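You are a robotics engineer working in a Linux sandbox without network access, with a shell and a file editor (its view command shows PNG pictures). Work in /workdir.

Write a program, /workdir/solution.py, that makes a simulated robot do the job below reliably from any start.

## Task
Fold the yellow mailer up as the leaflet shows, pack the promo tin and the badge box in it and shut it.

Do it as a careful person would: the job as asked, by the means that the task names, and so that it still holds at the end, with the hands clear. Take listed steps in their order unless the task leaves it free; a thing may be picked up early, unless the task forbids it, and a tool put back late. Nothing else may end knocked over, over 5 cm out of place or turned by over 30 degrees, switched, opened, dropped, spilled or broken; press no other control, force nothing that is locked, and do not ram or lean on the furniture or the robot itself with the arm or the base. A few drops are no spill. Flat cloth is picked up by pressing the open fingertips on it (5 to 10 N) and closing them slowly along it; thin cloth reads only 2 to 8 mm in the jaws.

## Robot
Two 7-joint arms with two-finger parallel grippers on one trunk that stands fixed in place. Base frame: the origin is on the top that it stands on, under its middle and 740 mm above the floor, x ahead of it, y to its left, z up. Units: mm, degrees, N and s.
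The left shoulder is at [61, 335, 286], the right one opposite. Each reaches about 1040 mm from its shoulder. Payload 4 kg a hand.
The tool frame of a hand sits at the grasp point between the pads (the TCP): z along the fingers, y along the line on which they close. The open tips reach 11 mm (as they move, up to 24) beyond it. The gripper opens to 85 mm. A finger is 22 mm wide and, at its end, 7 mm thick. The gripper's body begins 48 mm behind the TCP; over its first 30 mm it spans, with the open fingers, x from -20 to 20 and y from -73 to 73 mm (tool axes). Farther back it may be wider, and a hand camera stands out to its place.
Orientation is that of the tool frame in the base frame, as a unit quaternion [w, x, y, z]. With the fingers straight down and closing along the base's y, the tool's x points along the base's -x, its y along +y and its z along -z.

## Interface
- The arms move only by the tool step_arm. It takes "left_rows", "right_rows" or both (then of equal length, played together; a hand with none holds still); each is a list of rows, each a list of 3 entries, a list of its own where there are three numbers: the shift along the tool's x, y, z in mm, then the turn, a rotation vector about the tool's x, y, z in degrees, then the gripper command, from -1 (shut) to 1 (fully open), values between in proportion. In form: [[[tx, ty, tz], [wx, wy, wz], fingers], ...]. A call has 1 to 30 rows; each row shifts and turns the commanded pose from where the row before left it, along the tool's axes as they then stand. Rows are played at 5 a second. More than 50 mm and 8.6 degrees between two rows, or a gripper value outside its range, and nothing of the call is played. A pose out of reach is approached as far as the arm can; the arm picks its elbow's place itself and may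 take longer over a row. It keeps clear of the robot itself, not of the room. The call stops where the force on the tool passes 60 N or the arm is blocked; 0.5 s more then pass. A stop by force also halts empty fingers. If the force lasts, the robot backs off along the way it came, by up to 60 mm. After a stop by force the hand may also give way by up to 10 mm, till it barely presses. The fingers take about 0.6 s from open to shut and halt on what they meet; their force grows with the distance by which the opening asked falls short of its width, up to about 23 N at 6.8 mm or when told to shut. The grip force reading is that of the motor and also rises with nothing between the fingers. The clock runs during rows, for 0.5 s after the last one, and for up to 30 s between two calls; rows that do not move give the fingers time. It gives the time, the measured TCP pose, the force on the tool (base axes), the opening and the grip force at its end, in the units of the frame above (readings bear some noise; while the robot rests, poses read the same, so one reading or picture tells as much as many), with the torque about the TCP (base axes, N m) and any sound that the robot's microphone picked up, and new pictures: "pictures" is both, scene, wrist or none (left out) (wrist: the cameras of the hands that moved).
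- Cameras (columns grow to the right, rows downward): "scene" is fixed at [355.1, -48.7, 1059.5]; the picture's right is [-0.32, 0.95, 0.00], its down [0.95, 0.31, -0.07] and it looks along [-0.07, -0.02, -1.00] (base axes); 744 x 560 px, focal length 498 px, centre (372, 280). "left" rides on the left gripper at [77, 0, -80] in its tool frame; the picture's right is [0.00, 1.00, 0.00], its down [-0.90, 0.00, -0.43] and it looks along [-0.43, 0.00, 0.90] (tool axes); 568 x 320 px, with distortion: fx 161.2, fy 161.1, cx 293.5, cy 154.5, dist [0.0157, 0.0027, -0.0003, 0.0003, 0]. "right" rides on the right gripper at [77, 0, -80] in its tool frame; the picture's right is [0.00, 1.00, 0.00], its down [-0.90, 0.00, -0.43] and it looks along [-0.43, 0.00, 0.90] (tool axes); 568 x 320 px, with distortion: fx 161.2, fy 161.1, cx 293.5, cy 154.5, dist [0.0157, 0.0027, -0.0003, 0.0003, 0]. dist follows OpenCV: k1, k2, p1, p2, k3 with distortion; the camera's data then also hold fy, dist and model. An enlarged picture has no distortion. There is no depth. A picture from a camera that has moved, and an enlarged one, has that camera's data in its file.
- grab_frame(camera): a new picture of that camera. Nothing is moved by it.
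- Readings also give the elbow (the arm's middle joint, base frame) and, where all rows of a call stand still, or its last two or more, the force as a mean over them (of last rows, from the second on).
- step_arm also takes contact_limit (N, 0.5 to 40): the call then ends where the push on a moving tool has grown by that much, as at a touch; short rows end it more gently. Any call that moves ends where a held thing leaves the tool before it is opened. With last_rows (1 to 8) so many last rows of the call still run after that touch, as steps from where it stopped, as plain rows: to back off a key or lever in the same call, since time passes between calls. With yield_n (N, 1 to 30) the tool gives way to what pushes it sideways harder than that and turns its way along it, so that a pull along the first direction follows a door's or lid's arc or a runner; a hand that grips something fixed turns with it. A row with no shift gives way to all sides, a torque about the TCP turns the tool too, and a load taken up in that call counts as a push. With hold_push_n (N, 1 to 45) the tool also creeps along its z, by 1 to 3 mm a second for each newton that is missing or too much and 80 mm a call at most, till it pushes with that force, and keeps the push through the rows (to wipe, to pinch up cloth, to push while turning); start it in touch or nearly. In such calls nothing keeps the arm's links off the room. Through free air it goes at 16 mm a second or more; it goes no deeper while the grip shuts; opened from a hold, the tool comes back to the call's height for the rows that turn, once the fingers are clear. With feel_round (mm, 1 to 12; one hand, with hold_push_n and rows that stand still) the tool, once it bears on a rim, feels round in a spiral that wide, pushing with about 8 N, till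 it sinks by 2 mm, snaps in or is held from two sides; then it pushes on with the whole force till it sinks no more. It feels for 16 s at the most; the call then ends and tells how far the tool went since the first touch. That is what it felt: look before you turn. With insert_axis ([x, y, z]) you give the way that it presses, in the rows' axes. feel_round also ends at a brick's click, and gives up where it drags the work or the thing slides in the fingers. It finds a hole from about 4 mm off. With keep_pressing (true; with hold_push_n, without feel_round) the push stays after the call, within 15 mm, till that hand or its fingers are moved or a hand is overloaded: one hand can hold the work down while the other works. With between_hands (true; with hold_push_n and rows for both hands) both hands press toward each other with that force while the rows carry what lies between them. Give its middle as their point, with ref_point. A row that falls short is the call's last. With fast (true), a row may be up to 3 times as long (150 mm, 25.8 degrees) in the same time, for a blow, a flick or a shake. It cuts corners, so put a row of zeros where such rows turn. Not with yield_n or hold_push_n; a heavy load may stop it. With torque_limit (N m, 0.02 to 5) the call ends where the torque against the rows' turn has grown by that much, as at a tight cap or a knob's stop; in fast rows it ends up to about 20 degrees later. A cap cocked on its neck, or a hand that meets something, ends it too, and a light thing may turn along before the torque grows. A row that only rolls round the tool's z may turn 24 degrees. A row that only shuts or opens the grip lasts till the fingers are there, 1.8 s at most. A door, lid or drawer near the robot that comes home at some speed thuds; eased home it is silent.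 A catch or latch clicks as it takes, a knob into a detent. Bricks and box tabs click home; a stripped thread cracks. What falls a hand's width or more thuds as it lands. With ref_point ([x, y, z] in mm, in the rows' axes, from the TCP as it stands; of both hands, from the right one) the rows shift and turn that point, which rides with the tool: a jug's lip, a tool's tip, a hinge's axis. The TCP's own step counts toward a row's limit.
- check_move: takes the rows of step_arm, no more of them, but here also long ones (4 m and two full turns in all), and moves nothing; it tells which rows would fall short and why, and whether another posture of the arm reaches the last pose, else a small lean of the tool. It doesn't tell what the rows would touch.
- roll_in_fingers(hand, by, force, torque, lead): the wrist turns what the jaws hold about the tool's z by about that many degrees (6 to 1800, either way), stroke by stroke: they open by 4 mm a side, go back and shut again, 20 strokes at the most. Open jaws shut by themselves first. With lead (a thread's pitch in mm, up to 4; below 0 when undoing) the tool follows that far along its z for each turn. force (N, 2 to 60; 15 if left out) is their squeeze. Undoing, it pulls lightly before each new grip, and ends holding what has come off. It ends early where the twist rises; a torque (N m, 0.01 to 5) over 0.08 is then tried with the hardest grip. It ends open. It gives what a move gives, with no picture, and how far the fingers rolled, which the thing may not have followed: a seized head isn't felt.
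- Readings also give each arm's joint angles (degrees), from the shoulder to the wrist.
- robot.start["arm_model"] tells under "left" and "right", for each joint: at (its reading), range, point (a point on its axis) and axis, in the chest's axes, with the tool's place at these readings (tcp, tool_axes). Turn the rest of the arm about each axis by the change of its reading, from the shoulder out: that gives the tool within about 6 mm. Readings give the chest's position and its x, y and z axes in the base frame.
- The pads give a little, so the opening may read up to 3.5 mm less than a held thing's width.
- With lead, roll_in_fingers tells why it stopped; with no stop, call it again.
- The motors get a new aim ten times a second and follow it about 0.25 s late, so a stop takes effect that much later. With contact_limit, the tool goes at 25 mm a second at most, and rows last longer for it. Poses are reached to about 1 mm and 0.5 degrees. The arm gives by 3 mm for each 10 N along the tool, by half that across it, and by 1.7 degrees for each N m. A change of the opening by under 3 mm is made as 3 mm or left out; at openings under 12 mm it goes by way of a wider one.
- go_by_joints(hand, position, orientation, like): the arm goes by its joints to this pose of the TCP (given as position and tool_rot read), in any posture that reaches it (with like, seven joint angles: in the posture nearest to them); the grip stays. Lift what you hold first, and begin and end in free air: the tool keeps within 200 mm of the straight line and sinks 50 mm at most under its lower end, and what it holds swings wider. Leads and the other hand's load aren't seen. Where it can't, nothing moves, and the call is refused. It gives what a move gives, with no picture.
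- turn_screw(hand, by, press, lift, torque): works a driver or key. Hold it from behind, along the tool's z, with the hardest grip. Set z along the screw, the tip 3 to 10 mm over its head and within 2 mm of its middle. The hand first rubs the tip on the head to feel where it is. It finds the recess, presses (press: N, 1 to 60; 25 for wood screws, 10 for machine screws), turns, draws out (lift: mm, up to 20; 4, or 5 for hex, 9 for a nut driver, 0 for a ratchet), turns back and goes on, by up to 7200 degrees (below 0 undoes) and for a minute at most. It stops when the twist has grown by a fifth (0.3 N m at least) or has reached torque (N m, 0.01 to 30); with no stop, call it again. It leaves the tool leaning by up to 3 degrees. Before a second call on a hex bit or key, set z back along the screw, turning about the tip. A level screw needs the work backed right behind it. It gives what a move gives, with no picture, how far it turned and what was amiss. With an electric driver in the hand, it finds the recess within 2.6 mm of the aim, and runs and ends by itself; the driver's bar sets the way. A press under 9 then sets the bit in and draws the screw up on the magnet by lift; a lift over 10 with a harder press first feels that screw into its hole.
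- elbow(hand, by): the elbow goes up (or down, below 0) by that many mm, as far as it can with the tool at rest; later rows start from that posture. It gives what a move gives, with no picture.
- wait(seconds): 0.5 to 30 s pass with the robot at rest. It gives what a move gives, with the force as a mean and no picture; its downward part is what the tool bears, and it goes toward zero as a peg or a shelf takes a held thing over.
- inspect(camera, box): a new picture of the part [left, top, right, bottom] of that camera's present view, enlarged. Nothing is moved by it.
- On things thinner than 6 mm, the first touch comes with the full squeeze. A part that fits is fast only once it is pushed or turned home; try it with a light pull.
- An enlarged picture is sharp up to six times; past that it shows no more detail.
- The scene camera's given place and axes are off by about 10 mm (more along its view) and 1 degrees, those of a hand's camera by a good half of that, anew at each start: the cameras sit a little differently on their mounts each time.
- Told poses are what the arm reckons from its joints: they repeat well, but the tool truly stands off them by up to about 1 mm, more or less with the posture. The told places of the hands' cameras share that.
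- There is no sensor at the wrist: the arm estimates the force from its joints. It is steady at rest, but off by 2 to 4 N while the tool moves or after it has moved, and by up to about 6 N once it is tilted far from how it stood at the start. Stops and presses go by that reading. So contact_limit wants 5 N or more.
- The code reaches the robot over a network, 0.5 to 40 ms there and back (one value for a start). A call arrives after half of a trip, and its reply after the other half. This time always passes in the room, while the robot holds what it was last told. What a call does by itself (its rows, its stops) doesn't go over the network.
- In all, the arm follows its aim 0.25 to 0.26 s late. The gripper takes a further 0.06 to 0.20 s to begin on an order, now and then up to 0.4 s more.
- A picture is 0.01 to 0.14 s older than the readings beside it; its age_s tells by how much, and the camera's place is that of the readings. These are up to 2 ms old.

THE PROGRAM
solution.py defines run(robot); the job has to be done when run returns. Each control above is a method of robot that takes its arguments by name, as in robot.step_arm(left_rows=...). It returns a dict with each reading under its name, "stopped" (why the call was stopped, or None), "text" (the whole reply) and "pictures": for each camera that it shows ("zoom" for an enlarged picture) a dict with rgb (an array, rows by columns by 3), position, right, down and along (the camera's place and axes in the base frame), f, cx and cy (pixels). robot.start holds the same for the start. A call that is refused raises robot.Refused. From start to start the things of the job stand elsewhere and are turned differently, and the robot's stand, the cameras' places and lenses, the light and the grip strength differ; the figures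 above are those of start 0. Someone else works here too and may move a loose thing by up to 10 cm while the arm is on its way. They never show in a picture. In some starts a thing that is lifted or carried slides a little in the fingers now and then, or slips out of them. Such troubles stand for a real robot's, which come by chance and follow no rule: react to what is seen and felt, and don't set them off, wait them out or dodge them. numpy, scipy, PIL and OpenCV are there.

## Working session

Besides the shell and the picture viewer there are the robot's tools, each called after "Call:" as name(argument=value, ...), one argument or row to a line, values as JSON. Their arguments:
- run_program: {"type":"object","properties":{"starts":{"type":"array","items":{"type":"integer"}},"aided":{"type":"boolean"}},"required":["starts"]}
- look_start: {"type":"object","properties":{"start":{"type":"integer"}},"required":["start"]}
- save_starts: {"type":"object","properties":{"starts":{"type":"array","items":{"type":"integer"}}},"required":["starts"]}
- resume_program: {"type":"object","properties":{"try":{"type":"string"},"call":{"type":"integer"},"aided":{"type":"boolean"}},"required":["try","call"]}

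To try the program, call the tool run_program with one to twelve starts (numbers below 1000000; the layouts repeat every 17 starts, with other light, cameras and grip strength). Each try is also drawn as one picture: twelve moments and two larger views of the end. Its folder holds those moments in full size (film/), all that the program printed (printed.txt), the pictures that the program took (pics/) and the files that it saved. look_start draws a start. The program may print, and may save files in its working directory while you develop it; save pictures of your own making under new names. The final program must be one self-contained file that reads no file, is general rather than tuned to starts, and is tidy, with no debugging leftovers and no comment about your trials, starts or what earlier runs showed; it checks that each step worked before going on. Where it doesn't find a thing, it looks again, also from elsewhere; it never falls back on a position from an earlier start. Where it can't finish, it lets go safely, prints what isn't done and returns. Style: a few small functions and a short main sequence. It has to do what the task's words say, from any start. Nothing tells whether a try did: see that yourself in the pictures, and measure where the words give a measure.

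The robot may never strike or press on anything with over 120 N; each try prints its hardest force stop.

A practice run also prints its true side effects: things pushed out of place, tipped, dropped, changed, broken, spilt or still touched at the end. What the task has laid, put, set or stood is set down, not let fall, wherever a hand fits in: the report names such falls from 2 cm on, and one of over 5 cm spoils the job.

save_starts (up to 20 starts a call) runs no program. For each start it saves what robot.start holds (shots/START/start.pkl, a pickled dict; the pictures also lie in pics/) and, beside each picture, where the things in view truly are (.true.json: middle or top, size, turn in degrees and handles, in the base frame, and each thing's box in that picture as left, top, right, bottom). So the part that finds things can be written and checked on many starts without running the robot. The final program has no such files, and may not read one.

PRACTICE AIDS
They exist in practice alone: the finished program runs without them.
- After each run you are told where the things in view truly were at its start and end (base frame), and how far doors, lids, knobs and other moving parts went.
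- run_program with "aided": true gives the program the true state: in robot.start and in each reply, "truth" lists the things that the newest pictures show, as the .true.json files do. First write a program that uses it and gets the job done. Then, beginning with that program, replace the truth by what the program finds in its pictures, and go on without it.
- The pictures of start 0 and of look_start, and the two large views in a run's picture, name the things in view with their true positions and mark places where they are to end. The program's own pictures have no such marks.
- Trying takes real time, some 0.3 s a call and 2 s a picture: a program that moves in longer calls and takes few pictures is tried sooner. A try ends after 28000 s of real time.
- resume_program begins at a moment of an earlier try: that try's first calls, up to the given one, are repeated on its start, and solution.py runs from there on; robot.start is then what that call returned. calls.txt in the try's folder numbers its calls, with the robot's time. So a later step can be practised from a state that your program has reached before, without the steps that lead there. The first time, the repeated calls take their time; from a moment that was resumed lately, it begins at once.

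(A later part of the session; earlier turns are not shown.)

```bash
cd /workdir && cat src/c_steps.py
```

```text
# ---------------------------------------------------------------- folding

def wall_point(end, angle, along, inward=0, y=0):
    """A point on the front (end = 1) or back (-1) wall's plane, and that wall's inward normal."""
    normal = np.array([-end * sind(angle), 0, cosd(angle)])
    return np.array([end * (59 + along * cosd(angle)), y, 1.5 + along * sind(angle)]) + inward * normal, normal


def under_edge(edge, normal, lean, radius, depth, lowest):
    """Fingertip place at which the finger's shank bears from outside on a panel's edge."""
    up = shank(lean)
    slant = -up @ normal
    tip = edge - normal * (radius / np.sqrt(1 - min(slant, 0) ** 2) + max(0, depth * slant)) - depth * up
    return tip + up * max(0, lowest - tip[2]) / up[2]


def catch_edge(hand, hinge, outward, reach, force, **pose):
    """Press a pad against the edge of a panel that lies flat. Returns the pad's aim as seen from the hinge."""
    place = hinge + reach * outward
    hand.go(*[hand.at(*place[:2], z, rows=rows, **pose) for z, rows in ((120, 1), (15, 1), (3, 3))])
    hand.bear(-Z, 4, most=5.5)
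    hand.bear(-outward, force, give=0.45)
    return hand.aimed(pose['finger']) - hinge


def fold_front_wall(hand):
    """Lift the wall's edge by friction, get a finger under it, and fold it well past upright."""
    hinge, pose = np.array([59, 25, 1.5]), dict(yaw=90, width=30, finger=1)
    arm = catch_edge(hand, hinge, X, 69, 18 + 1.5 * hand.bot.retries, lean=(8, 0), **pose)
    hand.go(*[hand.at(*(hinge + turn(-Y, a) @ arm), lean=(8, 0), **pose) for a in range(4, 49, 4)], step=5)
    hand.go(hand.by(dx=30, dz=10), hand.at(132, 25, 4, lean=(30, 0), **pose))

    def at(angle):
        return hand.at(*under_edge(*wall_point(1, angle, 62, y=25), (30, 0), 1.5, 15, 5), lean=(30, 0), **pose)
    hand.go(*map(at, [*range(5, 121, 5), 120]), step=8)
    hand.go(*map(at, range(115, 49, -10)), step=12)
    hand.go(hand.by(dx=20, dz=20))


def drag(hand, route):
    """Take the front wall and draw the mailer over the table through the poses of the route."""
    mailer = hand.bot.mailer

    def at(angle, width=0, rows=1):
        return hand.at(*wall_point(1, angle, 36, y=-35)[0], 90, (90 - angle, 0), width, rows=rows)
    hand.go(hand.at(120, -35, 130, 90, (28, 0), 40), hand.at(100, -35, 80, 90, (28, 0), 40), at(62, 40))
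    hand.go(at(62, rows=5))
    if hand.read('width') < 1:
        raise Trouble('the fingers missed the front wall')
    hand.go(at(70), at(80), at(90), step=5)
    way = []
    for mailer.pose in route:
        way.append(at(90))
    hand.go(*way, step=12)
    hand.go(*[hand.at(59 + 2.2 * k, -35, 37.5, 90, width=2.4 * k + 2) for k in range(1, 11)])
    hand.go(hand.by(width=40, rows=2), hand.by(dz=130, width=40))


def fold_back_wall(hand):
    """Lift the tuck flap where it overhangs the table; the stiff lid takes the back wall along."""
    hand.go(hand.at(-100, 220, 200), hand.at(-254, 120, 60, 0, (0, 60)), hand.at(-254, 110, -16, 0, (0, 65)))

    def at(angle):
        lean = (-35 * max(angle, 0) / 116, 65 - 25 * max(angle, 0) / 116)
        return hand.at(*under_edge(*wall_point(-1, angle, 195, y=77), lean, 11, 28, -99), 0, lean)
    hand.go(at(-2), step=10)
    hand.go(*map(at, [*range(4, 113, 4), 112]), step=15)
    hand.go(*map(at, range(105, 34, -10)), step=20)
    hand.go(hand.by(dy=100))


def fold_ear(hand, end):
    """Sweep the ear round from behind till it nearly lies on its wall; it springs back to a right angle."""
    def at(x, y, z, lean):
        return hand.at(end * x, y, z, 0, (10 * (end < 0), lean))
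    sweep = [(122, 128, 5, 20), (100, 128, 14, 20), (75, 128, 21, 18), (55, 122, 26, 14), (48, 108, 28, 10),
             (45, 90, 33, 8), (47, 72, 35, 5), (53, 57, 31, 5), (59, 51, 26, 5)]
    hand.go(at(122, 175, 80, 20), at(122, 170, 8, 20), at(*sweep[0]))
    hand.go(*[at(*point) for point in sweep[1:]], step=8)
    hand.go(at(*sweep[-3]), at(45, 100, 50, 8), at(45, 125, 100, 10), step=15)


def raise_side(hand):
    """Curl the inner wall up by friction, get a finger under it close to its crease, and fold the outer wall up."""
    def at(y, z, lean, width=44):
        return hand.at(0, y, z, 0, (0, lean), width, -1)

    def arc(angle):
        return at(93 + 90 * cosd(angle), 1.5 + 90 * sind(angle), np.interp(angle, [45, 114], [45, 20]))
    hinge = np.array([0, 160, 1.5])
    arm = catch_edge(hand, hinge, Y, 71, 8 + 1.5 * hand.bot.retries, lean=(0, 8), width=30, finger=-1)
    hand.go(*[at(*(hinge + turn(X, a) @ arm)[1:], max(8, a / 2 - 7), 30) for a in range(4, 61, 4)], step=5)
    hand.go(hand.by(dy=35, dz=15), at(250, 40, 35), at(238, 8, 37))
    hand.go(at(200, 7.5, 42), at(189, 11, 45), *map(arc, range(10, 115, 4)), step=8)
    hand.go(*map(arc, range(102, 51, -10)), step=20)
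    hand.go(hand.by(dy=50, dz=55))


def brace_walls(helper, hand):
    """Stand the front and back walls up and leave `hand` holding both, a fingertip on each of its ears."""
    def grip(x, z, width, rows=1):
        return helper.at(x, 50, z, 90, (0, 12), width, rows=rows)
    helper.go(grip(80, 170, 64), grip(80, 33, 64))
    helper.go(*[grip(59 + 21 * k, 33, 8 + 56 * k) for k in np.linspace(1, 0, 9)], grip(59, 31, 0, 4), step=6)
    if helper.read('width') < 1:
        raise Trouble('the fingers missed the front wall')
    start = hand.bot.mailer.shape['back wall']

    def at(angle, sink, y=96):
        return hand.at(*(wall_point(-1, angle, 52.6, 44, y)[0] - sink * Z), 90, (5, 10), 18, -1)
    hand.spot = None
    hand.go(hand.up_to(130))
    hand.go(at(start, -55), at(start, -20), at(start, -6))
    height = hand.aim[2]
    hand.press(12)
    sink = height - hand.aim[2] - 6
    # The finger draws the ear inward on the way, or the ear would come down on the side wall.
    hand.go(*[at(a, np.interp(a, [start, 60, 90], [sink, 4, 1.5]), np.interp(a, [start, 72], [96, 88]))
              for a in np.linspace(start + 3, 88, 17)], step=4)
    hand.go(hand.at(-2.5, 88, 48, 90, (5, 10), 18, rows=4), step=3)
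    hand.press(12)
    helper.go(helper.by(width=24, rows=4), helper.by(dz=140, width=24))
    park(helper)
    height = hand.measured()[2]  # give a little: walls that lean in would be in the way of the side wall's top
    for _ in range(16):
        if hand.measured()[2] < height + 2:
            hand.go(hand.by(dz=1, rows=2))


def crease_top(hand):
    """Stand the outer wall up and break the crease along its top."""
    def at(y, z, lean):
        return hand.at(8, y, z, 0, (3, lean))
    hand.go(at(215, 170, 28), at(200, 58, 28), at(165, 58, 28))
    hand.go(at(137, 77, 20), at(112, 85, 12), at(89, 82, 5), at(82, 79, 0), at(79, 74, 0), at(77, 69, 0), step=6)
    hand.go(at(76, 63, 0), at(76, 59, 0), at(76, 75, 0), step=6)
    hand.go(at(90, 90, 5), at(130, 95, 15), at(180, 90, 20), step=12)


def roll_side(hand):
    """Roll the inner wall in with one finger, pinch it to the outer wall, and draw its tabs down into the slots."""
    def at(y, z, width, lean, rows=2):
        return hand.at(8, y, z, 0, (3, lean), width, 1, rows)
    hand.go(at(178, 82, 70, 20, 4), step=12)
    hand.go(*[at(*point) for point in (
        (150, 88, 70, 20), (120, 98, 70, 16), (90, 100, 72, 14), (62, 93, 74, 14), (48, 81, 76, 15), (43, 69, 76, 15),
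        (41, 60, 62, 14), (41, 48, 57, 8), (45, 36, 52, 3), (51, 25, 46, 0), (59, 18, 38, 0), (66, 16, 30, 0),
        (74, 16, 21, 0), (80, 16, 15, 0), (85, 16, 10, 0))], step=6)
    hand.go(hand.at(8, 89.7, 16, 0, (3, 0), rows=6))
    hand.bear(-Z, 32, most=19)
    hand.go((hand.measured(), 0, 3))
    hand.go(hand.at(8, 89.7, 14, 0, (3, 0), 18, rows=4), *[hand.at(8, 99, z, 0, (3, 0), 50, -1, 4) for z in (25, 95)])


def seat_tabs(hand, clicks):
    """Press on the wall's top, and over each tab as long as fewer than `clicks` have been heard."""
    for x in (6, 31, -31):
        hand.go(hand.up_to(85), hand.at(x, 89, 90, 0, (3, 0), rows=4), hand.at(x, 89, 72, 0, (3, 0), rows=2))
        hand.press(35)
        hand.spot = 'wall top'
        if hand.bot.clicks >= clicks:
            return


# ---------------------------------------------------------------- packing

STEEPEST = 24  # leaning more than this toward its camera, a hand does not fit into the tray


def grasp_height(lean):
    return 1 + 11 * sind(lean)


def holding(hand, pose, height, lean, width=0, roll=0, rows=1):
    """The waypoint for a grasp of an item at that pose and height, rolled about its length."""
    axes, origin = frame(pose)
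    axes = axes @ turn(X, roll * hand.side)
    tip = origin + height * Z + grasp_height(lean) * axes[:, 2]
    return hand.stance(tip, axes @ tool_axes([0, 0, 0, 0, lean, 0])), width, rows


def choose_grasp(hand, item):
    """The heading, and the lean along the item, that keep the wrist off the shoulder and the camera off the tray."""
    def cost(grasp):
        heading, lean = grasp
        stance = holding(hand, (*item.pose[:2], heading), 0, lean)[0]
        wrist, (x, y, _) = hand.wrist(stance), hand.local(stance[:3] + tool_axes(stance) @ [77, 0, -104])
        cramped = max(0, abs(np.linalg.norm(wrist) - 480) - 218)
        in_the_way = abs(x) < 110 and abs(y) < 130 + 40 * (x < 0)
        twist = abs(off_heading(heading, bearing(wrist)))
        return lean + twist / 10 + 4 * cramped + 100 * (lean > STEEPEST) + 300 * in_the_way
    return min(((item.pose[2] + flip, lean) for flip in (0, 180) for lean in range(12, 41, 4)), key=cost)


def pick(hand, item):
    """Come down on the item, looking at it on the way, and lift it. Returns the hand's lean."""
    def at(height, width=80, rows=1):
        item.pose[2] = heading + off_heading(item.pose[2], heading, 180)
        return holding(hand, item.pose, height, lean, width, rows=rows)
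    for _ in range(6):
        heading, lean = choose_grasp(hand, item)
        hand.go(hand.up_to(110), at(170), at(100))
        if look_at(hand, item) < 15:
            hand.go(at(35))
            if look_at(hand, item) < 5:
                break
    else:
        raise Trouble(f'the {item.name} does not stay put')
    hand.go(at(25), at(0, rows=3), at(0, item.size[1] + 12, 3), at(0, 0, 4))
    if abs(hand.read('width') - item.size[1]) > 5:
        raise Trouble(f'the fingers missed the {item.name}')
    hand.load, hand.trail = item, [at(1)[0]]
    hand.go(at(18, 0), step=9)
    return lean


def open_and_rise(hand):
    hand.load = None
    hand.go(hand.by(width=80, rows=4), hand.by(dz=110, width=80))


def turn_outward(hand, lean):
    """Set the item down again with its length turned away from the shoulder, so that it can be taken more upright."""
    item, start = hand.load, hand.load.pose
    change = np.clip(off_heading(bearing(start - hand.shoulder), start[2]), -50, 50) * Z
    hand.go(*[holding(hand, start + k * change, 18, lean) for k in (0.33, 0.67, 1)])
    hand.go(holding(hand, start + change, 1, lean), step=6)
    item.pose = start + change
    open_and_rise(hand)


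def on_mailer(hand, x, y, yaw=0):
    return hand.at(x, y, 0, yaw)[0][[0, 1, 3]]


def carry(hand, lean):
    """Bring the item low over the table to the side of the tray; the camera swings round clear of the lid."""
    start = np.array([*hand.load.pose[:2], hand.unwrap(hand.load.pose[2])])
    beside, near = on_mailer(hand, 45, 255, -90), on_mailer(hand, 25, 190)
    hand.go(*[holding(hand, start + (beside - start) * np.minimum(1, [2 * k, 2 * k, k]), 25, lean)
              for k in np.linspace(0, 1, 11)[1:]],
            *[holding(hand, beside + (near - beside) * k, 25 + 8 * k, lean, roll=18 * k)
              for k in np.linspace(0, 1, 6)[1:]], step=20)


def grasp_offset(hand, lean):
    """How far the carried item's middle is ahead of the grasp. It has to lie level in the fingers still."""
    item, stance, view = copy.deepcopy(hand.load), hand.measured(), hand.view()
    axes = tool_axes(stance) @ tool_axes([0, 0, 0, 0, lean, 0]).T
    view.eye, view.axes = (view.eye - stance[:3]) @ axes + grasp_height(lean) * Z, axes.T @ view.axes
    item.pose, item.loose = np.zeros(3), set(item.shape)
    if fit(item, [view]) < 0.5 or abs(item.pose[0]) > 15 or max(map(abs, item.shape.values())) > 7:
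        raise Trouble(f'the {item.name} has shifted in the fingers')
    return item.pose[0]


def put_in(hand, lean, ahead):
    """Set the item down by the side wall, inner edge first: upright, the open hand would not fit there."""
    def at(y, height, width=0, roll=18, rows=1, x=-3.5):
        return holding(hand, on_mailer(hand, x - ahead, y), height, lean, width, roll, rows)
    item, half = hand.load, hand.load.size[1] / 2
    y, low, wide = 69 - half, 3.5 + half * sind(18), 2 * half + 12
    hand.go(at(160, 82, x=0), at(y - 5, 82, x=0), at(y - 4, 70), at(y, 30), at(y, low, rows=4), step=20)
    hand.go(at(y, low, wide, rows=5))
    hand.load, item.pose = None, on_mailer(hand, -3.5, y)
    hand.go(at(y - 23, 82, wide, rows=6), at(30, 130, wide, 0, x=30))


def put_back(hand):
    """Take the item back along its way and set it down, or note where it has slipped out."""
    item, hand.load = hand.load, None
    if hand.read('width') > item.size[1] - 8:
        reached = np.linalg.norm(hand.trail - hand.aim, axis=1).argmin()
        hand.go(*[(stance, 0, 1) for stance in hand.trail[reached::-1]])
        open_and_rise(hand)
    else:
        item.pose = hand.aim[[0, 1, 3]]
        hand.go((hand.aim + [*(shank(hand.aim[4:]) * max(0, 110 - hand.aim[2])), 0, 0, 0], 0, 1))


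# ---------------------------------------------------------------- shutting

def fold_tuck(hand):
    """Grip the tuck flap from the side and roll it forward over its crease."""
    def at(angle, y=50, width=0, rows=1):
        return hand.at(-59 + 42 * sind(angle), y, 179.5 + 42 * cosd(angle), angle - 90, (0, 90), width, rows=rows)
    start = max(0, hand.bot.mailer.shape['tuck flap'])
    hand.go(hand.at(0, 240, 220, -90, width=30), at(start, 170, 30), at(start, 50, 30), at(start, rows=5))
    hand.go(*map(at, [*np.arange(start + 5, 116, 5), *range(110, 59, -5)]))
    hand.go(at(60, width=24, rows=4), at(60, 160, 24))


def fold_wing(hand):
    """Sweep the wing round from behind, then pinch it onto the lid; it springs back to a right angle."""
    def at(x, y, width=0, rows=1):
        return hand.at(x, y, 122, -90, (0, 80), width, -1, rows)
    hand.go(at(-20, 200), at(-78, 185), at(-78, 120))
    hand.go(*[at(*point) for point in (
        (-62, 118), (-45, 115), (-30, 107), (-21, 95), (-18, 78), (-22, 63), (-31, 52))], step=8)
    hand.go(at(-20, 75), at(-20, 120))
    pinch = [at(*point, 2) for point in ((-24, 115, 50), (-24, 85, 48), (-27, 68, 40), (-34, 55, 32), (-44, 47, 20),
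                                         (-50, 44, 12), (-56, 44, 5))]
    hand.go(*pinch, pinch[-1], step=8)
    hand.go(*pinch[-3::-1], at(-24, 170, 50), step=15)


def lower_lid(hand):
    """Straddle the lid's ridge: one finger brings the lid down, the other guides the tuck behind the front wall."""
    def on_panel(hinge, angle, along, off=1.5):
        return hinge + [along * sind(angle) - off * cosd(angle), along * cosd(angle) + off * sind(angle)]

    def at(point, width=85, lean=0, rows=1):
        return hand.at(point[0], 0, point[1], 90, (lean, 0), width, -1, rows)

    def straddle(lid, tuck, down, width):
        """The front pad `down` mm from the ridge on the flap, the back one on the lid."""
        front = on_panel(on_panel(hinge, lid, 115, 0), lid + tuck, down)
        slant = np.degrees(np.arcsin((front - on_panel(hinge, lid, 0)) @ [cosd(lid), -sind(lid)] / width))
        return at(on_panel(front, lid + slant, -width, 0), width, lid + slant - 90, 2)
    hinge = np.array([-59, 64.5])
    hand.go(hand.at(40, 220, 260, 90, width=85), at((-74, 260)), at((-74, 165)))
    hand.go(*[at(on_panel(hinge, a, 100 - a / 6), 85, -max(0, a - 15) * 0.75) for a in range(0, 49, 4)], step=10)
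    hand.go(*[straddle(*pose) for pose in (
        (48, 35, 45, 66), (48, 50, 45, 66), (48, 65, 45, 66), (48, 80, 45, 66), (48, 95, 45, 66), (49, 106, 45, 61),
        (50, 116, 45, 56), (55, 117, 45, 56), (60, 117, 44, 56), (64, 116, 42, 56), (68, 113, 35, 56),
        (73, 108, 26, 56))], step=5)
    hand.go(*[at(on_panel(hinge, a, along), 75, 0, 2) for a, along in ((76, 65), (82, 80), (87, 85), (90, 85))], step=5)
    hand.press(6)
    hand.go(hand.by(dz=10), step=2)
    hand.go(hand.up_to(150))
```

```bash
cd /workdir && cat src/b_see.py src/b_plan.py
```

```text
# ---------------------------------------------------------------- things

def both_sides(*half):
    return [*half, *[(x, -y) for x, y in half[::-1]]]


def blank_panels():
    """Each panel of the flat blank: its parent, its crease (outward direction, distance) and its outline."""
    panels = {
        'floor': (None, X, -59, both_sides((59, 93), (-59, 93))),
        'front wall': ('floor', X, 59, both_sides((110.5, 0), (113.7, 7.8), (121.5, 11), (121.5, 90), (59, 90))),
        'back wall': ('floor', -X, 59, both_sides((-59, 90), (-122, 90))),
        'lid': ('back wall', -X, 122, both_sides((-122, 82), (-238, 82))),
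        'tuck flap': ('lid', -X, 238, both_sides((-238, 77), (-277, 77), (-290, 70), (-295.5, 58)))}
    ear = np.array([(61.4, 90), (119, 90), (119, 117), (105, 144), (61.4, 144)])
    for side in (1, -1):
        for name, parent, crease, outline in (
                ('front ear', 'front wall', 90, ear),
                ('back ear', 'back wall', 90, ear * [-1, 1]),
                ('wing', 'lid', 82, [(-124, 82), (-135, 106), (-150, 119), (-173, 135), (-210.5, 135), (-230.5, 82)]),
                ('outer wall', 'floor', 93, [(59, 93), (59, 156.3), (-59, 156.3), (-59, 93)]),
                ('wall top', ('outer wall', side), 156.3, [(54, 156.3), (54, 163), (-54, 163), (-54, 156.3)]),
                ('inner wall', ('wall top', side), 163, [
                    (54, 163), (54, 223), (47, 226), (16, 226), (13, 223),
                    (-13, 223), (-16, 226), (-47, 226), (-54, 223), (-54, 163)])):
            panels[name, side] = parent, side * Y, crease, np.multiply(outline, [1, side])
    return panels


class Mailer:
    name, colour = 'mailer', np.array([0, 1, -1])
    panels = blank_panels()

    def __init__(self):
        self.pose, self.shape = np.zeros(3), dict.fromkeys(self.panels, 0.0)
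        self.loose = set()  # the creases that are bent and can still move

    def fix(self, creases):
        """Note that the creases are locked at a right angle."""
        self.shape.update(dict.fromkeys(creases, 90.0))
        self.loose -= set(creases)

    def faces(self, eye=None):
        """Each panel's face toward the eye, with the creases bent by the angles in `shape`."""
        axes, origin = frame(self.pose)
        frames, faces = {None: (axes, origin + 1.5 * Z)}, []
        for name, (parent, outward, crease, outline) in self.panels.items():
            axes, origin = frames[parent]
            bent = axes @ turn([outward[1], -outward[0], 0], self.shape[name]) if self.shape[name] else axes
            frames[name] = bent, origin + (axes - bent) @ (crease * outward)
            face = outline @ bent[:, :2].T + frames[name][1]
            faces.append(face if eye is None else face + 1.5 * np.sign((eye - face[0]) @ bent[:, 2]) * bent[:, 2])
        return faces


class Item:
    """A box whose top, and its sides down to `depth`, have one colour."""

    def __init__(self, name, size, corner, colour, depth):
        self.name, self.size, self.corner, self.colour, self.depth = name, size, corner, np.array(colour), depth
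        self.pose, self.shape, self.loose = np.zeros(3), dict(height=0.0, pitch=0.0), set()

    def faces(self, eye=None):
        axes, origin = frame(self.pose)
        axes = axes @ turn(Y, self.shape['pitch'])
        (x, y, z), cut = np.divide(self.size, 2), self.corner
        rim = np.array([(*point, z) for point in both_sides((x, y - cut), (x - cut, y), (cut - x, y), (-x, y - cut))])
        top = rim @ axes.T + origin + (z + self.shape['height']) * Z
        low = top - self.depth * axes[:, 2]
        return [top, *[np.array([top[k], top[k - 1], low[k - 1], low[k]]) for k in range(8)]]


def things_to_pack():
    return [Item('promo tin', size=(96, 46, 19), corner=4, colour=(-1, 0, 1), depth=6),
            Item('badge box', size=(64, 50, 20), corner=0.5, colour=(0.8, -1.2, 0.4), depth=20)]


# ---------------------------------------------------------------- seeing

class View:
    """A picture of a hand's camera. `mount` is how far that camera truly sits off its told place (mm, degrees)."""

    def __init__(self, picture, mount, width):
        self.picture, self.mount = picture, mount
        self.eye, self.rgb = np.array(picture['position']), picture['rgb'].astype(np.float32)
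        self.axes = np.array([picture['right'], picture['down'], picture['along']]).T
        rows, columns = np.indices(self.rgb.shape[:2])
        x, y = abs(columns - picture['cx']) / picture['f'] - width / 240, (rows - picture['cy']) / picture['f']
        fingers = (y > 0.03) & ((x > -0.03) | (y > 0.68))
        fingers &= x < np.interp(y, [0.03, 0.3, 0.36, 1.05], [0.15, 0.25, 0.55, 1.25])
        self.clear = np.float32(~fingers)

    def hide(self, rings):
        """Leave out what lies behind a body that is given as a row of rings."""
        for pair in zip(rings, rings[1:]):
            cv2.fillConvexPoly(self.clear, cv2.convexHull(np.int32(self.project(np.vstack(pair)))), 0)

    def project(self, points):
        seen = ((points - self.eye) @ self.axes - self.mount[:3]) @ turn(self.mount[3:])
        x, y = np.moveaxis(np.clip(seen[..., :2] / np.maximum(seen[..., 2:], 5), -4, 4), -1, 0)
        k1, k2, p1, p2, k3 = self.picture['dist']
        r2 = x * x + y * y
        radial = 1 + np.minimum(r2, 5) * (k1 + np.minimum(r2, 5) * (k2 + np.minimum(r2, 5) * k3))
        u, v = x * radial + 2 * p1 * x * y + p2 * (r2 + 2 * x * x), y * radial + p1 * (r2 + 2 * y * y) + 2 * p2 * x * y
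        return np.stack([self.picture['cx'] + self.picture['f'] * u, self.picture['cy'] + self.picture['fy'] * v], -1)

    @staticmethod
    def sample(image, pixels):
        return cv2.remap(image, pixels.astype(np.float32) - 0.5, None, cv2.INTER_LINEAR)

    def evidence(self, thing):
        """For each pixel: above 0 where it has the thing's colour, below where not; weak where it is dark or hidden."""
        coloured = np.clip((tint(self.rgb, thing) - 0.13) / 0.05, -0.7 * self.clear, 1)
        return np.float32(coloured * np.clip((self.rgb.max(2) - 40) / 110, 0.3, 1))

    def silhouette(self, thing):
        mask = np.zeros(self.rgb.shape[:2], np.float32)
        for face in thing.faces(self.eye):
            cv2.fillPoly(mask, [np.int32(8 * self.project(face) - 4)], 1, shift=3)
        return mask

    def edges(self, thing, reach):
        """Match the thing's outline to the picture's colour edges within `reach` pixels.

        Returns a function that gives the misses for the thing's state at the time, and the number of places tried.
        """
        faces = thing.faces(self.eye)
        corners, firsts = np.vstack(faces), np.cumsum([0, *map(len, faces)])
        sides = np.array([(first + k, first + (k + 1) % len(face))
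                          for first, face in zip(firsts, faces) for k in range(len(face))])
        counts = (np.linalg.norm(np.diff(corners[sides], axis=1)[:, 0], axis=1) // 5).astype(int)
        ends = np.repeat(sides, counts, 0)
        share = np.concatenate([(np.arange(n) + 0.5) / max(n, 1) for n in counts])[:, None]

        def place(corners, share):
            return self.project(corners[ends[:, 0]] * (1 - share) + corners[ends[:, 1]] * share)
        pixels = place(corners, share)
        normals = (place(corners, share + 0.01) - pixels)[:, ::-1] * [1, -1]
        normals /= np.linalg.norm(normals, axis=1)[:, None] + 1e-9
        probes = pixels[:, None] + np.array([-2.5, 2.5, 5, -5])[:, None] * normals[:, None]
        across = self.sample(self.silhouette(thing), probes)
        normals *= np.sign(across[:, :1] - across[:, 1:2])
        offsets = np.arange(-reach - 3, reach + 3.1, 0.5)
        lines = pixels[:, None] + offsets[:, None] * normals[:, None]
        outline = (abs(across[:, 0] - across[:, 1]) > 0.9) & (across[:, 2:].min(1) < 0.1)
        outline &= self.sample(self.clear, lines).min(1) > 0.9
        colours = self.sample(self.rgb, lines)
        hue = np.clip(tint(colours, thing), 0.05, 0.22)
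        drop = hue[:, 3:-9] - hue[:, 9:-3] - 0.03 * abs(offsets[6:-6]) / reach
        best = drop.argmax(1)
        found = outline & (drop.max(1) > 0.06)
        level = np.take_along_axis(colours @ thing.colour, best[:, None] + np.arange(13), 1)
        level = (level - level[:, -1:]) / np.maximum(level[:, :1] - level[:, -1:], 1)
        target = pixels + (offsets[best] + np.clip(level, 0, 1).sum(1) / 2 - 0.25)[:, None] * normals

        def misses():
            return ((place(np.vstack(thing.faces(self.eye)), share) - target) * normals).sum(1)[found]
        return misses, outline.sum()


def tint(rgb, thing):
    return rgb @ thing.colour / (rgb.sum(-1) + 25)


def search(thing, views, xs, ys, headings):
    """The pose, out of a grid, at which the thing's faces have the most of its colour."""
    axes, origin = frame(thing.pose)
    triangles = np.array([(face.mean(0), face[k - 1], face[k]) for face in thing.faces() for k in range(len(face))])
    areas = np.linalg.norm(np.cross(*np.diff(triangles, axis=1).swapaxes(0, 1)), axis=1)
    rng = np.random.default_rng(0)
    points = rng.dirichlet([1, 1, 1], (250, 1)) @ rng.choice(triangles, 250, p=areas / areas.sum())
    points = (points[:, 0] - origin) @ axes
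    grid = np.array([(x, y, 0) for x in xs for y in ys])
    images = [np.dstack([cv2.GaussianBlur(view.evidence(thing), (0, 0), 2), view.clear]) for view in views]

    def score(heading):
        placed = grid[:, None] + points @ turn(Z, heading).T
        total = sum(view.sample(image, view.project(placed)) for view, image in zip(views, images))
        return (total[..., 0] / np.maximum(total[..., 1], 1)).mean(1)
    scores = np.array([score(heading) for heading in headings])
    heading, cell = np.unravel_index(scores.argmax(), scores.shape)
    return np.array([*grid[cell, :2], headings[heading]], float)


def sweep(mailer, views, panel):
    """Set a crease to the angle that explains the pictures best; it keeps the expected angle where they don't tell."""
    expected, evidence = mailer.shape[panel], [view.evidence(mailer) for view in views]

    def score(angle):
        mailer.shape[panel] = angle
        match = sum((view.silhouette(mailer) * image).sum() for view, image in zip(views, evidence))
        return match - 2 * abs(angle - expected)
    mailer.shape[panel] = max([expected, *range(0, 121, 4)], key=score)


def fit(thing, views, mounts=(), earlier=()):
    """Adjust the thing's pose, its loose parts and the mounts till its outline lies on the pictures' edges.

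    `earlier` holds pairs of a view and the thing as it stood then. Returns the share of the outline that fits.
    """
    free = sorted(thing.loose, key=str)

    def load(values):
        thing.pose = values[:3].copy()
        thing.shape.update(zip(free, values[3:]))
        for mount, new in zip(mounts, values[3 + len(free):].reshape(-1, 6)):
            mount[:] = new
        return np.concatenate([misses() for misses, _ in matches])
    values = np.concatenate([thing.pose, [thing.shape[name] for name in free], *mounts])
    prior, spread = values.copy(), np.array([30, 30, 10] + [6] * len(free) + [4, 4, 6, 0.4, 0.4, 0.4] * len(mounts))
    for reach in (12, 8, 5, 3, 3):
        matches = [view.edges(thing, reach) for view in views] + [view.edges(then, reach) for view, then in earlier]
        misses = load(values)
        slopes = np.array([load(values + 0.1 * nudge) - misses for nudge in np.eye(len(values))]).T / 0.1
        change = np.zeros(len(values))
        for _ in range(8):
            weighted = slopes.T / (1 + ((misses + slopes @ change) / (reach / 4)) ** 2)
            change = np.linalg.solve(weighted @ slopes + np.diag(spread ** -2.0),
                                     (prior - values) / spread ** 2 - weighted @ misses)
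        values += change
        misses = load(values)
    return (abs(misses) < 1.5).sum() / max(sum(tried for _, tried in matches), 25)


def best_fit(thing, views, guesses):
    """Fit the thing from each guess of its pose and keep the result that matches best."""
    shape, results = dict(thing.shape), []
    for thing.pose in guesses:
        thing.shape = dict(shape)
        results.append((fit(thing, views), thing.pose, thing.shape))
    share, thing.pose, thing.shape = max(results, key=lambda result: result[0])
    return share


def table_edge(views):
    """How far ahead the table ends."""
    places = np.arange(280, 600)
    points = np.array([[(x, y, 0) for y in range(-380, 381, 10)] for x in places])
    colours = np.hstack([view.sample(view.rgb, view.project(points)) for view in views])
    seen = np.hstack([view.sample(view.clear, view.project(points)) for view in views]) > 0.99
    change = np.linalg.norm(colours[6:] - colours[:-6], axis=2) * seen[6:] * seen[:-6]
    return places[3 + np.median(change, axis=1).argmax()]


def plan_turn(start, sense, x_end, items):
    """Poses that turn the blank to face the robot and keep it as clear of the items and the arms' feet as can be."""
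    outline = both_sides((62, 143), (56, 93), (56, 226), (-56, 226), (-56, 93), (-61, 143), (-120, 143), (-175, 135),
                         (-210, 135), (-238, 80), (-297, 77))
    finger_room = [both_sides((14, 272), (-14, 272)), both_sides((140, 190), (105, 190))]
    discs = [(61, 335, 50), (61, -335, 50)]
    for item in items:
        axes, origin = frame(item.pose)
        end = (item.size[0] - item.size[1]) / 2 * axes[:, 0]
        discs += [(*(origin + k * end)[:2], 0.62 * item.size[1]) for k in (-1, 0, 1)]
    discs = np.array(discs)
    grid = np.array([(x, y) for x in np.arange(x_end, min(start[0], x_end) - 30, -10) for y in range(-200, 121, 10)])

    def crowding(polygons, headings):
        free = np.ones((800, 800), np.uint8)
        for polygon in polygons:
            cv2.fillPoly(free, [np.int32(polygon) + 400], 0)
        room = cv2.distanceTransform(free, cv2.DIST_L2, 5) - cv2.distanceTransform(1 - free, cv2.DIST_L2, 5)
        for heading in headings:
            cells = np.clip((discs[:, :2] - grid[:, None]) @ turn(Z, heading)[:2, :2] + 400, 0, 799).astype(int)
            yield (np.maximum(0, 20 + discs[:, 2] - room[cells[..., 1], cells[..., 0]]) ** 2).sum(1)
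    headings = np.linspace(start[2], 180 * sense, 37)[1:]
    travel = ((grid[:, None] - grid) ** 2).sum(2) / 4
    cost, parents = ((grid - start[:2]) ** 2).sum(1) / 4, []
    for crowd in crowding([outline], headings[:-1]):
        options = (cost + crowd)[:, None] + travel
        parents.append(options.argmin(0))
        cost = options.min(0)
    cost += 10 * next(crowding([outline, *finger_room], headings[-1:]))
    cost += 1e5 * (x_end - grid[:, 0]) + 0.2 * grid[:, 1] ** 2
    cells = [cost.argmin()]
    for parent in parents[::-1]:
        cells.insert(0, parent[cells[0]])
    return np.column_stack([grid[cells], headings])
```

```bash
cd /workdir && cat src/z_dev.py; cat mk.sh mkexp.sh iss.sh ov.py; grep -n CHECKPOINT runs/062_start51/log.txt | cut -c1-200
```

```text
# ---- dev
import sys,pickle,json
LOG=open('log.txt','w'); T={}; SEEN=set(); SHOTS=[]
def log(*a): print(*a,file=LOG,flush=True)
def note(r):
    if 'truth' not in r: return
    SEEN.clear()
    for t in r.get('truth',[]):
        n=t['name'].replace('yellow mailer ','')
        if n in T and n in('yellow mailer','promo tin','badge box') and np.linalg.norm(np.subtract(t['centre'],T[n]['centre']))>12 and abs(t['centre'][2]-T[n]['centre'][2])<3 and t['centre'][2]<15: log('   JUMP',n,T[n]['centre'],T[n]['yaw'],'->',t['centre'],t['yaw'])
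        T[n]=t; SEEN.add(n)
fv=lambda v:'['+' '.join(f'{x:.1f}' for x in v)+']'
SHOWN={}
def angles(bot,everything=False):
    ab=lambda n:''.join(w[0] for w in n.split()) if ' ' in n else n
    o=[]
    for n in sorted(SEEN):
        if 'now' in T[n] and (abs(T[n]['now']-SHOWN.get(n,0))>2.5 or everything and abs(T[n]['now'])>2): SHOWN[n]=T[n]['now']; o.append(f"{ab(n)}={T[n]['now']:.0f}")
    if 'yellow mailer' in SEEN:
        m=T['yellow mailer']; A,c=frame(bot.mailer.pose); d=A.T@(np.array(m['centre'])-c); da=(m['yaw']-90-bot.mailer.pose[2]+90)%180-90
        if np.hypot(*d[:2])>1.5 or abs(da)>1 or m['tilt']: o.append(f"M[{d[0]:.0f},{d[1]:.0f},{d[2]:.0f}|{da:.0f}|{m['tilt']}]")
    return ' '.join(o)
def caller():
    f=sys._getframe(2); names=[]
    while f.f_code.co_name in('play','go','bear','press','wrapped','catch_edge','<lambda>'): names.append(f.f_code.co_name); f=f.f_back
    return f"{f.f_code.co_name}+{f.f_lineno-f.f_code.co_firstlineno}",names
def line(tag,h,extra=''):
    J=h.read('joint angles'); bot=h.bot; A,c=h.axes(); o=bot.other(h); fo=o.axes()[0].T@o.read('wrist_force')
    log(f"#{CALLS[0]}",tag,f"{h.name[0].upper()}{fv(A.T@(h.measured()[:3]-c))} F{fv(A.T@h.read('wrist_force'))}"+(f" w{h.read('width')}" if h.read('width')>.5 else ''),f"({fo[2]:.0f})" if np.linalg.norm(fo)>5 else '',extra,angles(bot),"J"+str(J.round().astype(int).tolist()) if abs(J[6])>165 or abs(J[0])>90 or J[1]<3 or abs(J[2])>150 or abs(J[4])>150 or abs(J[5])>113 or h.read('elbow')[2]<130 else '')
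CALLS=[0]
class Spy:
    def __init__(s,r): s.r=r; s.start=r.start; s.Refused=r.Refused; note(r.start)
    def __getattr__(s,n):
        def f(**k):
            r=getattr(s.r,n)(**k); CALLS[0]+=1; note(r)
            extra=[l for l in r['text'].split('\n') if l.strip() and not l.startswith(('stops so far','t:','left_','right_','chest','truth','stopped in')) and 'joints allow' not in l and 'picture' not in l]
            if n in('step_arm','go_by_joints','elbow') and (extra or r['stopped']): log('   !',f"t{r['t']}",(r['stopped'] or '')[:120],' | '.join(extra)[:300])
            return r
        return f
def wrap(name):
    orig=getattr(Hand,name)
    def wrapped(h,*a,**k):
        tag,via=caller()
        try: r=orig(h,*a,**k)
        except Trouble as e:
            if 'bear' not in via: line(tag,h,'TROUBLE')
            raise
        if 'bear' not in via: line(tag,h,'' if name=='go' else f'bear {r}')
        return r
    setattr(Hand,name,wrapped)
wrap('go'); wrap('bear')
def true_pose(name): return np.array([*T[name]['centre'][:2],T[name]['yaw']-90.])
def tname(k): return k if isinstance(k,str) else ('right ' if k[1]>0 else 'left ')+k[0].replace('wing','lid wing')
def ab(n): return ''.join(w[0] for w in n.split()) if ' ' in n else n
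_view=Hand.view
def view(hand):
    v=_view(hand); bot=hand.bot; p=v.picture; f=sys._getframe(1)
    while f.f_code.co_name.startswith('<'): f=f.f_back
    SHOTS.append(dict(tag=f.f_code.co_name,hand=hand.name,pic={**p,'rgb':cv2.imencode('.png',p['rgb'])[1].tobytes()},truth=dict(T),seen=set(SEEN),call=CALLS[0],width=hand.read('width'),mount=hand.mount.copy(),bulk=bot.other(hand).bulk(),
        state=[(t.pose.copy(),dict(t.shape),set(t.loose)) for t in (bot.mailer,*bot.items)]))
    pickle.dump(SHOTS[-1],open(f'shot{len(SHOTS)-1:03d}.pkl','wb'))
    return v
Hand.view=view
_fit=fit
def fit(thing,views,*a):
    q=_fit(thing,views,*a); n='yellow mailer' if thing.name=='mailer' else thing.name; o=''
    if sys._getframe(1).f_code.co_name=='grasp_offset': o='inhand'+fv(thing.pose)
    elif n in SEEN:
        d=thing.pose-true_pose(n); d[2]=off_heading(d[2],0,360 if thing.name=='mailer' else 180); o='err'+fv(d)
    else: o='at'+fv(thing.pose)
    for k in sorted(thing.loose,key=str):
        t=T.get(tname(k),{}).get('now'); o+=f" {ab(tname(k))}{thing.shape[k]:.0f}"+(f"/{t:.0f}" if t is not None and tname(k) in SEEN and abs(t-thing.shape[k])>5 else '')
    if q>.2 or len(views)<3: log(f'== #{CALLS[0]} shot{len(SHOTS)-1} {thing.name} q{q:.2f}',o)
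    return q
_let_go=let_go
def let_go(bot):
    log('LET GO',repr(sys.exc_info()[1])); _let_go(bot)
_insist=insist
def insist(bot,act,check,**k):
    log('CHECKPOINT',CALLS[0],sys._getframe(1).f_code.co_name)
    pickle.dump(dict(things=[(t.pose,t.shape,t.loose) for t in (bot.mailer,*bot.items)],hands=[(h.side,h.mount,h.spot,h.aim,h.width) for h in bot.hands],edge=bot.table_end),open(f'state{CALLS[0]}.pkl','wb'))
    def checked():
        r=check()
        if not r: log('CHECK FAILED')
        return r
    _insist(bot,act,checked,**k)
def resumed(robot,path):
    import base64
    bot=Bot(Spy(robot)); S=pickle.loads(base64.b64decode(path)); bot.table_end=S['edge']
    for t,st in zip((bot.mailer,*bot.items),S['things']): t.pose,t.shape,t.loose=st
    for h,st in zip(bot.hands,S['hands']): h.side,h.mount,h.spot,h.aim,h.width=st; h.told=h.aim
    return bot
def zoom(bot,P,half=62,cam='scene'):
    p=bot.robot.grab_frame(camera=cam)['pictures'][cam]; A,c=frame(bot.mailer.pose); d=c+A@P-p['position']; z=d@p['along']
    u,v=p['cx']+p['f']*(d@p['right'])/z,p['cy']+p['f']*(d@p['down'])/z; h,w=p['rgb'].shape[:2]
    u=min(max(u,half),w-half); hh=half*h/w; v=min(max(v,hh),h-hh)
    bot.robot.inspect(camera=cam,box=[int(u-half),int(v-hh),int(u+half),int(v+hh)])
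def exact(*names): return ' '.join(f"{T[n]['now']:.1f}" if n in SEEN else "-" for n in names)
_run=run
def run(robot): _run(Spy(robot))
# sh mk.sh [final | exp file]
S="src/a_arms.py src/b_see.py src/b_look.py src/b_plan.py src/c_steps.py src/d_job.py"
if [ "$1" = final ]; then cat $S > solution.py; else cat $S src/z_dev.py $1 > solution.py; fi; python3 -c "import ast;ast.parse(open('solution.py').read())"
# sh mkexp.sh RUN N : build an experiment (src/exp.py) with S = checkpoint state N of RUN
(echo "S='$(base64 -w0 runs/$1/state$2.pkl)'"; cat src/exp.py) > /tmp/exp_full.py; sh mk.sh /tmp/exp_full.py
# sh iss.sh NNN : issues in each try of a run
for d in runs/$1_*; do echo "### $d $(tail -1 $d/calls.txt) | $(cat $d/printed.txt | tail -1 | cut -c1-150)"; grep -E "LET GO|CHECK FAILED|  ! |TROUBLE|J\[|JUMP (promo|badge)" $d/log.txt | grep -v "heard: click, click *$\|fold_back_wall.*J\[\|hold+.*J\[\|fold_tuck.*J\[" | cut -c1-${2:-190} | head -${3:-14}; python3 - $d <<'P'
import sys,re
L=open(sys.argv[1]+'/log.txt').read().split('\n'); best={}
for l in L:
    m=re.match(r'== #(\d+) shot(\d+) (.*?) q([\d.]+) (?:err\[(.*?)\])?',l)
    if m:
        k=(int(m[2]),m[3]); q=float(m[4])
        if k not in best or q>best[k][0]: best[k]=(q,m[5])
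print('  weak:',[(k[0],k[1][:5],q,e) for k,(q,e) in best.items() if q<.66 or e and (max(abs(float(v)) for v in e.split()[:2])>3.5)])
F=[(max(abs(float(v)) for v in m[1].split()),l.split()[1]) for l in L if (m:=re.search(r' F\[(.*?)\]',l))]
print('  maxF',sorted(F)[-2:])
P
done
"""python3 ov.py RUN n n n ... : overlay the believed state on saved shots"""
import sys,pickle,cv2,numpy as np
src=''.join(open(f'/workdir/src/{f}.py').read() for f in ('a_arms','b_see','b_look','b_plan','c_steps','d_job'))
exec(src)
def shot(run,n):
    s=pickle.load(open(f'/workdir/runs/{run}/shot{n:03d}.pkl','rb')); s['pic']['rgb']=cv2.imdecode(np.frombuffer(s['pic']['rgb'],np.uint8),1); return s
def things(s):
    T=[Mailer(),*things_to_pack()]
    for t,(p,sh,lo) in zip(T,s['state']): t.pose,t.loose=p.copy(),set(lo); t.shape.update(sh)
    return T
def mkview(s):
    v=View(s['pic'],s['mount'].copy(),s['width'])
    if 'bulk' in s: v.hide(s['bulk'])
    return v
def draw(v,T,tag=''):
    im=np.ascontiguousarray(v.rgb.astype(np.uint8)); 
    cs,_=cv2.findContours(np.uint8(v.clear<.5),cv2.RETR_LIST,cv2.CHAIN_APPROX_NONE); cv2.drawContours(im,cs,-1,(255,0,255),1)
    for t in T:
        for f in t.faces(v.eye): cv2.polylines(im,[np.int32(8*v.project(f)-4)],True,(0,255,0) if t.name=='mailer' else (0,255,255),1,cv2.LINE_AA,shift=3)
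    cv2.putText(im,tag,(4,14),0,.5,(255,255,255),1); return im
def save(ims,cols=2,name='/workdir/pics/s.png'):
    while len(ims)%cols: ims.append(ims[0]*0)
    cv2.imwrite(name,np.vstack([np.hstack(ims[i:i+cols]) for i in range(0,len(ims),cols)])[...,::-1])
if __name__=='__main__':
    ims=[]
    for n in sys.argv[2:]:
        s=shot(sys.argv[1],int(n.rstrip('r'))); ims.append(draw(mkview(s),[] if n.endswith('r') else things(s),f"{n} {s['tag']} {s['hand']}"))
    save(ims)
13:CHECKPOINT 16 fold
27:CHECKPOINT 38 fold_front_and_back
44:CHECKPOINT 55 fold
55:CHECKPOINT 67 fold
61:CHECKPOINT 72 fold
67:CHECKPOINT 77 fold
78:CHECKPOINT 89 fold
84:CHECKPOINT 94 fold
95:CHECKPOINT 114 fold
111:CHECKPOINT 136 lock_side
151:CHECKPOINT 190 lock_side
172:CHECKPOINT 220 pack
192:CHECKPOINT 241 pack
210:CHECKPOINT 262 fold
219:CHECKPOINT 275 fold
227:CHECKPOINT 282 fold
244:CHECKPOINT 297 shut
```

```bash
cd /workdir && sed -n 190,275p runs/062_start51/log.txt | cut -c1-220
```

```text
#240 park+5 L[-17.3 220.1 198.3] F[-0.5 -1.7 0.0]   M[-1,0,2|-0|0] 
== #241 shot33 promo tin q0.96 err[4.7 -1.4 -1.0]
CHECKPOINT 241 pack
#243 pick+7 R[16.3 323.0 101.5] F[0.0 0.2 -0.4] w80.0   M[-1,0,2|-0|0] 
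== #244 shot34 badge box q0.96 err[-0.4 -0.8 -0.2]
#245 pick+9 R[16.8 323.9 36.8] F[-0.7 0.2 0.2] w80.0   M[-1,0,2|-0|0] 
== #246 shot35 badge box q1.00 err[-0.1 -1.0 -0.3]
#247 pick+14 R[16.7 324.5 1.8] F[0.5 0.5 1.3] w49.1   M[-1,0,2|-0|0] 
#248 pick+18 R[16.4 324.7 20.2] F[0.2 -0.0 -0.7] w49.1   M[-1,0,2|-0|0] 
#250 carry+4 R[28.8 188.1 35.2] F[0.7 0.2 -1.9] w49.1   M[-1,0,2|-0|0] 
== #251 shot36 mailer q0.85 err[-1.0 -0.6 0.5] lid-3
== #252 shot37 badge box q1.00 inhand[3.2 -0.3 0.2] height-0 pitch-1
#253 put_in+6 R[-3.4 42.7 12.8] F[0.3 0.2 0.3] w49.1    
#254 put_in+7 R[-3.5 42.7 12.9] F[0.2 -0.0 0.6] w62.4    
#255 put_in+9 R[30.2 29.4 132.6] F[-0.2 0.0 0.6] w62.4    
#256 park+5 R[-16.8 220.2 197.8] F[0.6 -0.0 -0.4]    
== #257 shot38 mailer q0.86 err[-0.6 -2.5 0.3] lid-2
#258 is_packed+3 R[23.2 28.6 128.0] F[0.3 1.1 -0.3]   M[-1,-2,2|-0|0] 
#261 park+5 R[-16.7 219.9 198.1] F[1.2 -0.1 -1.1]   M[-1,-2,2|-0|0] 
== #262 shot41 badge box q1.00 err[0.5 -0.5 0.4]
CHECKPOINT 262 fold
#263 hold+7 L[20.6 0.8 22.5] F[0.4 1.1 -1.5]   M[-1,-2,2|-0|0] 
#267 hold+8 L[20.5 0.9 5.1] F[2.1 2.7 31.1]  bear True M[-1,-2,2|-0|0] 
== #268 shot42 mailer q0.88 err[-0.5 -2.2 0.1] lid-2
#270 fold_tuck+5 R[-56.1 48.8 220.0] F[0.6 0.1 -0.3] w3.1 (31)  M[-1,-2,2|-0|0] 
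#272 fold_tuck+6 R[-21.2 48.9 199.2] F[0.6 0.8 2.9] w3.1 (31)  tf=58 
#273 fold_tuck+7 R[-20.7 159.8 198.5] F[0.5 3.4 -1.2] w24.2 (31)   
#274 park+5 R[-18.1 220.3 197.8] F[0.7 -0.0 -0.1] (31)   
== #275 shot43 mailer q0.91 err[-1.0 -1.3 0.4] lid-0 tf41
CHECKPOINT 275 fold
#276 fold_wing+4 R[-75.6 119.0 119.9] F[-0.3 2.7 -0.9] (31)  M[-1,-1,2|-0|0] 
#277 fold_wing+5 R[-28.7 51.2 121.4] F[1.4 4.3 -1.7] (31)  rlw=140 M[-1,-1,2|-0|0] 
#278 fold_wing+7 R[-17.3 119.7 120.6] F[-0.6 1.9 -1.8] (31)  rlw=70 M[-1,-1,2|-0|0] 
#279 fold_wing+10 R[-56.5 44.8 120.4] F[0.8 7.9 -1.4] w8.2 (31)  rlw=172 M[-1,-1,2|-0|0] 
#280 fold_wing+11 R[-45.8 166.4 119.9] F[1.6 1.4 -0.7] w48.4 (31)  rlw=92 M[-1,-1,2|-0|0] 
#281 park+5 R[-17.4 219.4 197.8] F[0.4 -0.6 -1.0] (31)  M[-1,-1,2|-0|0] 
== #282 shot44 mailer q0.90 err[-1.3 -1.5 0.4] rlw94 lid-2 tf44
CHECKPOINT 282 fold
#283 release+3 L[49.1 59.6 147.4] F[0.1 0.1 -0.3]   tf=54 M[-0,-2,2|-0|0] 
#284 park+5 L[-18.1 219.6 196.8] F[1.3 -1.4 0.8]   M[-0,-2,2|-0|0] 
#285 hold+7 R[18.5 -1.5 23.6] F[0.6 -0.8 0.4]   M[-0,-2,2|-0|0] 
#289 hold+8 R[18.1 -2.0 5.3] F[2.2 4.1 33.4]  bear True M[-0,-2,2|-0|0] 
== #290 shot45 mailer q0.85 err[-1.4 -0.5 0.4] rlw95 lid-3 tf46
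#291 fold_wing+4 L[-76.1 124.3 118.8] F[3.1 16.8 0.6] (33)  llw=8 M[-4,4,2|-3|0] 
#292 fold_wing+5 L[-27.5 51.3 118.9] F[4.8 3.9 -0.4] (33)  llw=131 lid=0 M[-5,4,2|-3|0] 
#293 fold_wing+7 L[-16.1 119.9 119.9] F[3.2 2.6 -4.5] (33)  llw=65 M[-5,4,2|-3|0] 
   JUMP yellow mailer [328.0, 2.0, 2.0] -92.0 -> [330.0, -14.0, 2.0] -107.0
   JUMP promo tin [325.0, 47.0, 13.0] 88.0 -> [337.0, 33.0, 13.0] 74.0
   JUMP badge box [323.0, -41.0, 13.0] -92.0 -> [314.0, -55.0, 13.0] -109.0
#294 fold_wing+10 L[-59.3 50.1 118.0] F[0.8 17.7 -1.0] w32.8 (36)  llw=73 lwt=91 rwt=91 M[-7,20,2|-18|0] 
#295 fold_wing+11 L[-45.4 166.0 118.4] F[2.4 2.3 -2.4] w51.1 (35)  M[-6,19,2|-18|0] 
#296 park+5 L[-17.8 218.6 197.5] F[0.5 0.7 -0.7] (34)  M[-6,18,2|-18|0] 
== #297 shot46 mailer q0.89 err[1.1 -0.5 1.0] llw93 rlw95 lid5 tf46
== #297 shot46 mailer q0.86 err[0.5 -0.9 0.2] llw96 rlw95 lid2 tf54
CHECKPOINT 297 shut
#298 release+3 R[47.7 59.3 148.3] F[-0.1 -0.6 -1.0]   llw=65 M[2,-0,2|-0|0] 
#299 park+5 R[-16.3 220.5 197.5] F[-0.7 -0.4 -0.3]   M[2,-0,2|-0|0] 
#300 hold+7 L[9.0 86.6 77.7] F[2.5 1.7 -2.9]   M[2,-0,2|-0|0] 
#304 hold+8 L[8.9 86.3 76.3] F[2.0 2.2 20.8]  bear True M[2,-0,2|-0|0] 
== #305 shot47 mailer q0.66 err[-3.0 -1.5 1.1] llw96/65 rlw93 lid2 tf54
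== #305 shot47 mailer q0.66 err[-3.0 -1.5 1.1] llw96/65 rlw93 lid2 tf54
== #305 shot47 mailer q0.64 err[-3.0 -1.6 1.2] llw96/65 rlw94 lid2 tf54
#307 lower_lid+14 R[-28.3 0.2 150.1] F[0.9 0.1 0.1] w84.6 (21)  M[-2,-2,2|-1|0] 
   JUMP yellow mailer [328.0, -12.0, 2.0] -107.0 -> [303.0, -4.0, 2.0] -121.0
   JUMP promo tin [336.0, 34.0, 13.0] 74.0 -> [321.0, 39.0, 13.0] 59.0
   JUMP badge box [312.0, -53.0, 13.0] -109.0 -> [276.0, -40.0, 13.0] -123.0
#308 lower_lid+15 R[42.1 -0.5 146.2] F[-14.4 13.6 32.5] w87.8 (19)  llw=60 lwt=96 lid=24 tf=46 M[24,-3,2|-15|0] 
   JUMP yellow mailer [303.0, -4.0, 2.0] -121.0 -> [287.0, 6.0, 2.0] -129.0
   JUMP badge box [276.0, -40.0, 13.0] -123.0 -> [255.0, -27.0, 13.0] -132.0
   ! t692.8 stopped in row 23 (right hand): the force on the tool passed its limit at 63 N (the readings are from after the stop); t 
#309 lower_lid+16 R[8.3 0.6 103.0] F[0.6 1.6 9.5] w66.3  TROUBLE llw=57 tf=154 M[42,-8,2|-23|0] J[85, 27, 29, 116, 5, 36, -171]
LET GO Trouble('the right hand was stopped in row 23 (right hand): the force on the tool passed its limit at 63 N (the readings are from after the stop); the commanded pose is now the measured one')
#310 let_go+11 R[8.5 0.8 104.3] F[1.7 -1.2 2.3] w85.0 (15)  lid=13 tf=110 M[39,-8,2|-24|0] J[86, 27, 29, 116, 5, 36, -172]
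#311 let_go+12 R[33.2 1.6 186.5] F[0.7 0.6 -1.9] w85.0 (16)  lid=10 tf=84 M[39,-8,4|-24|2] J[104, 20, 48, 110, 1, 51, -168]
#313 park+5 R[-20.5 220.0 198.2] F[0.1 0.2 -0.4] (16)  M[37,-9,3|-24|1] 
#314 release+3 L[5.5 170.0 121.5] F[1.9 1.0 -1.7]   M[36,-10,2|-24|0] 
#315 park+5 L[-20.2 219.5 200.0] F[1.0 0.0 -2.7]   M[36,-10,2|-24|0] 
#316 park+5 L[-20.2 219.6 200.0] F[1.0 -0.1 -2.6]   M[36,-10,2|-24|0] 
#318 is_shut+1 R[58.6 219.6 67.0] F[-0.1 1.3 -0.4]   M[36,-10,2|-24|0] 
== #319 shot48 mailer q0.16 err[48.0 -35.7 4.4] llw96/57 rlw93 lid32/10 tf68/84
== #319 shot48 mailer q0.16 err[48.0 -35.7 4.4] llw96/57 rlw93 lid32/10 tf68/84
== #319 shot48 mailer q0.09 err[20.2 72.7 48.4] llw96/57 rlw93 lid32/10 tf68/84
== #319 shot48 mailer q0.09 err[25.0 -23.8 24.4] llw96/57 rlw93 lid69/10 tf89
== #319 shot48 mailer q0.09 err[25.0 -23.8 24.4] llw96/57 rlw93 lid69/10 tf89
== #319 shot48 mailer q0.01 err[-22.9 102.8 56.0] llw96/57 rlw93 lid69/10 tf88
== #319 shot48 mailer q0.16 err[48.0 -35.7 4.4] llw96/57 rlw93 lid32/10 tf68/84
```

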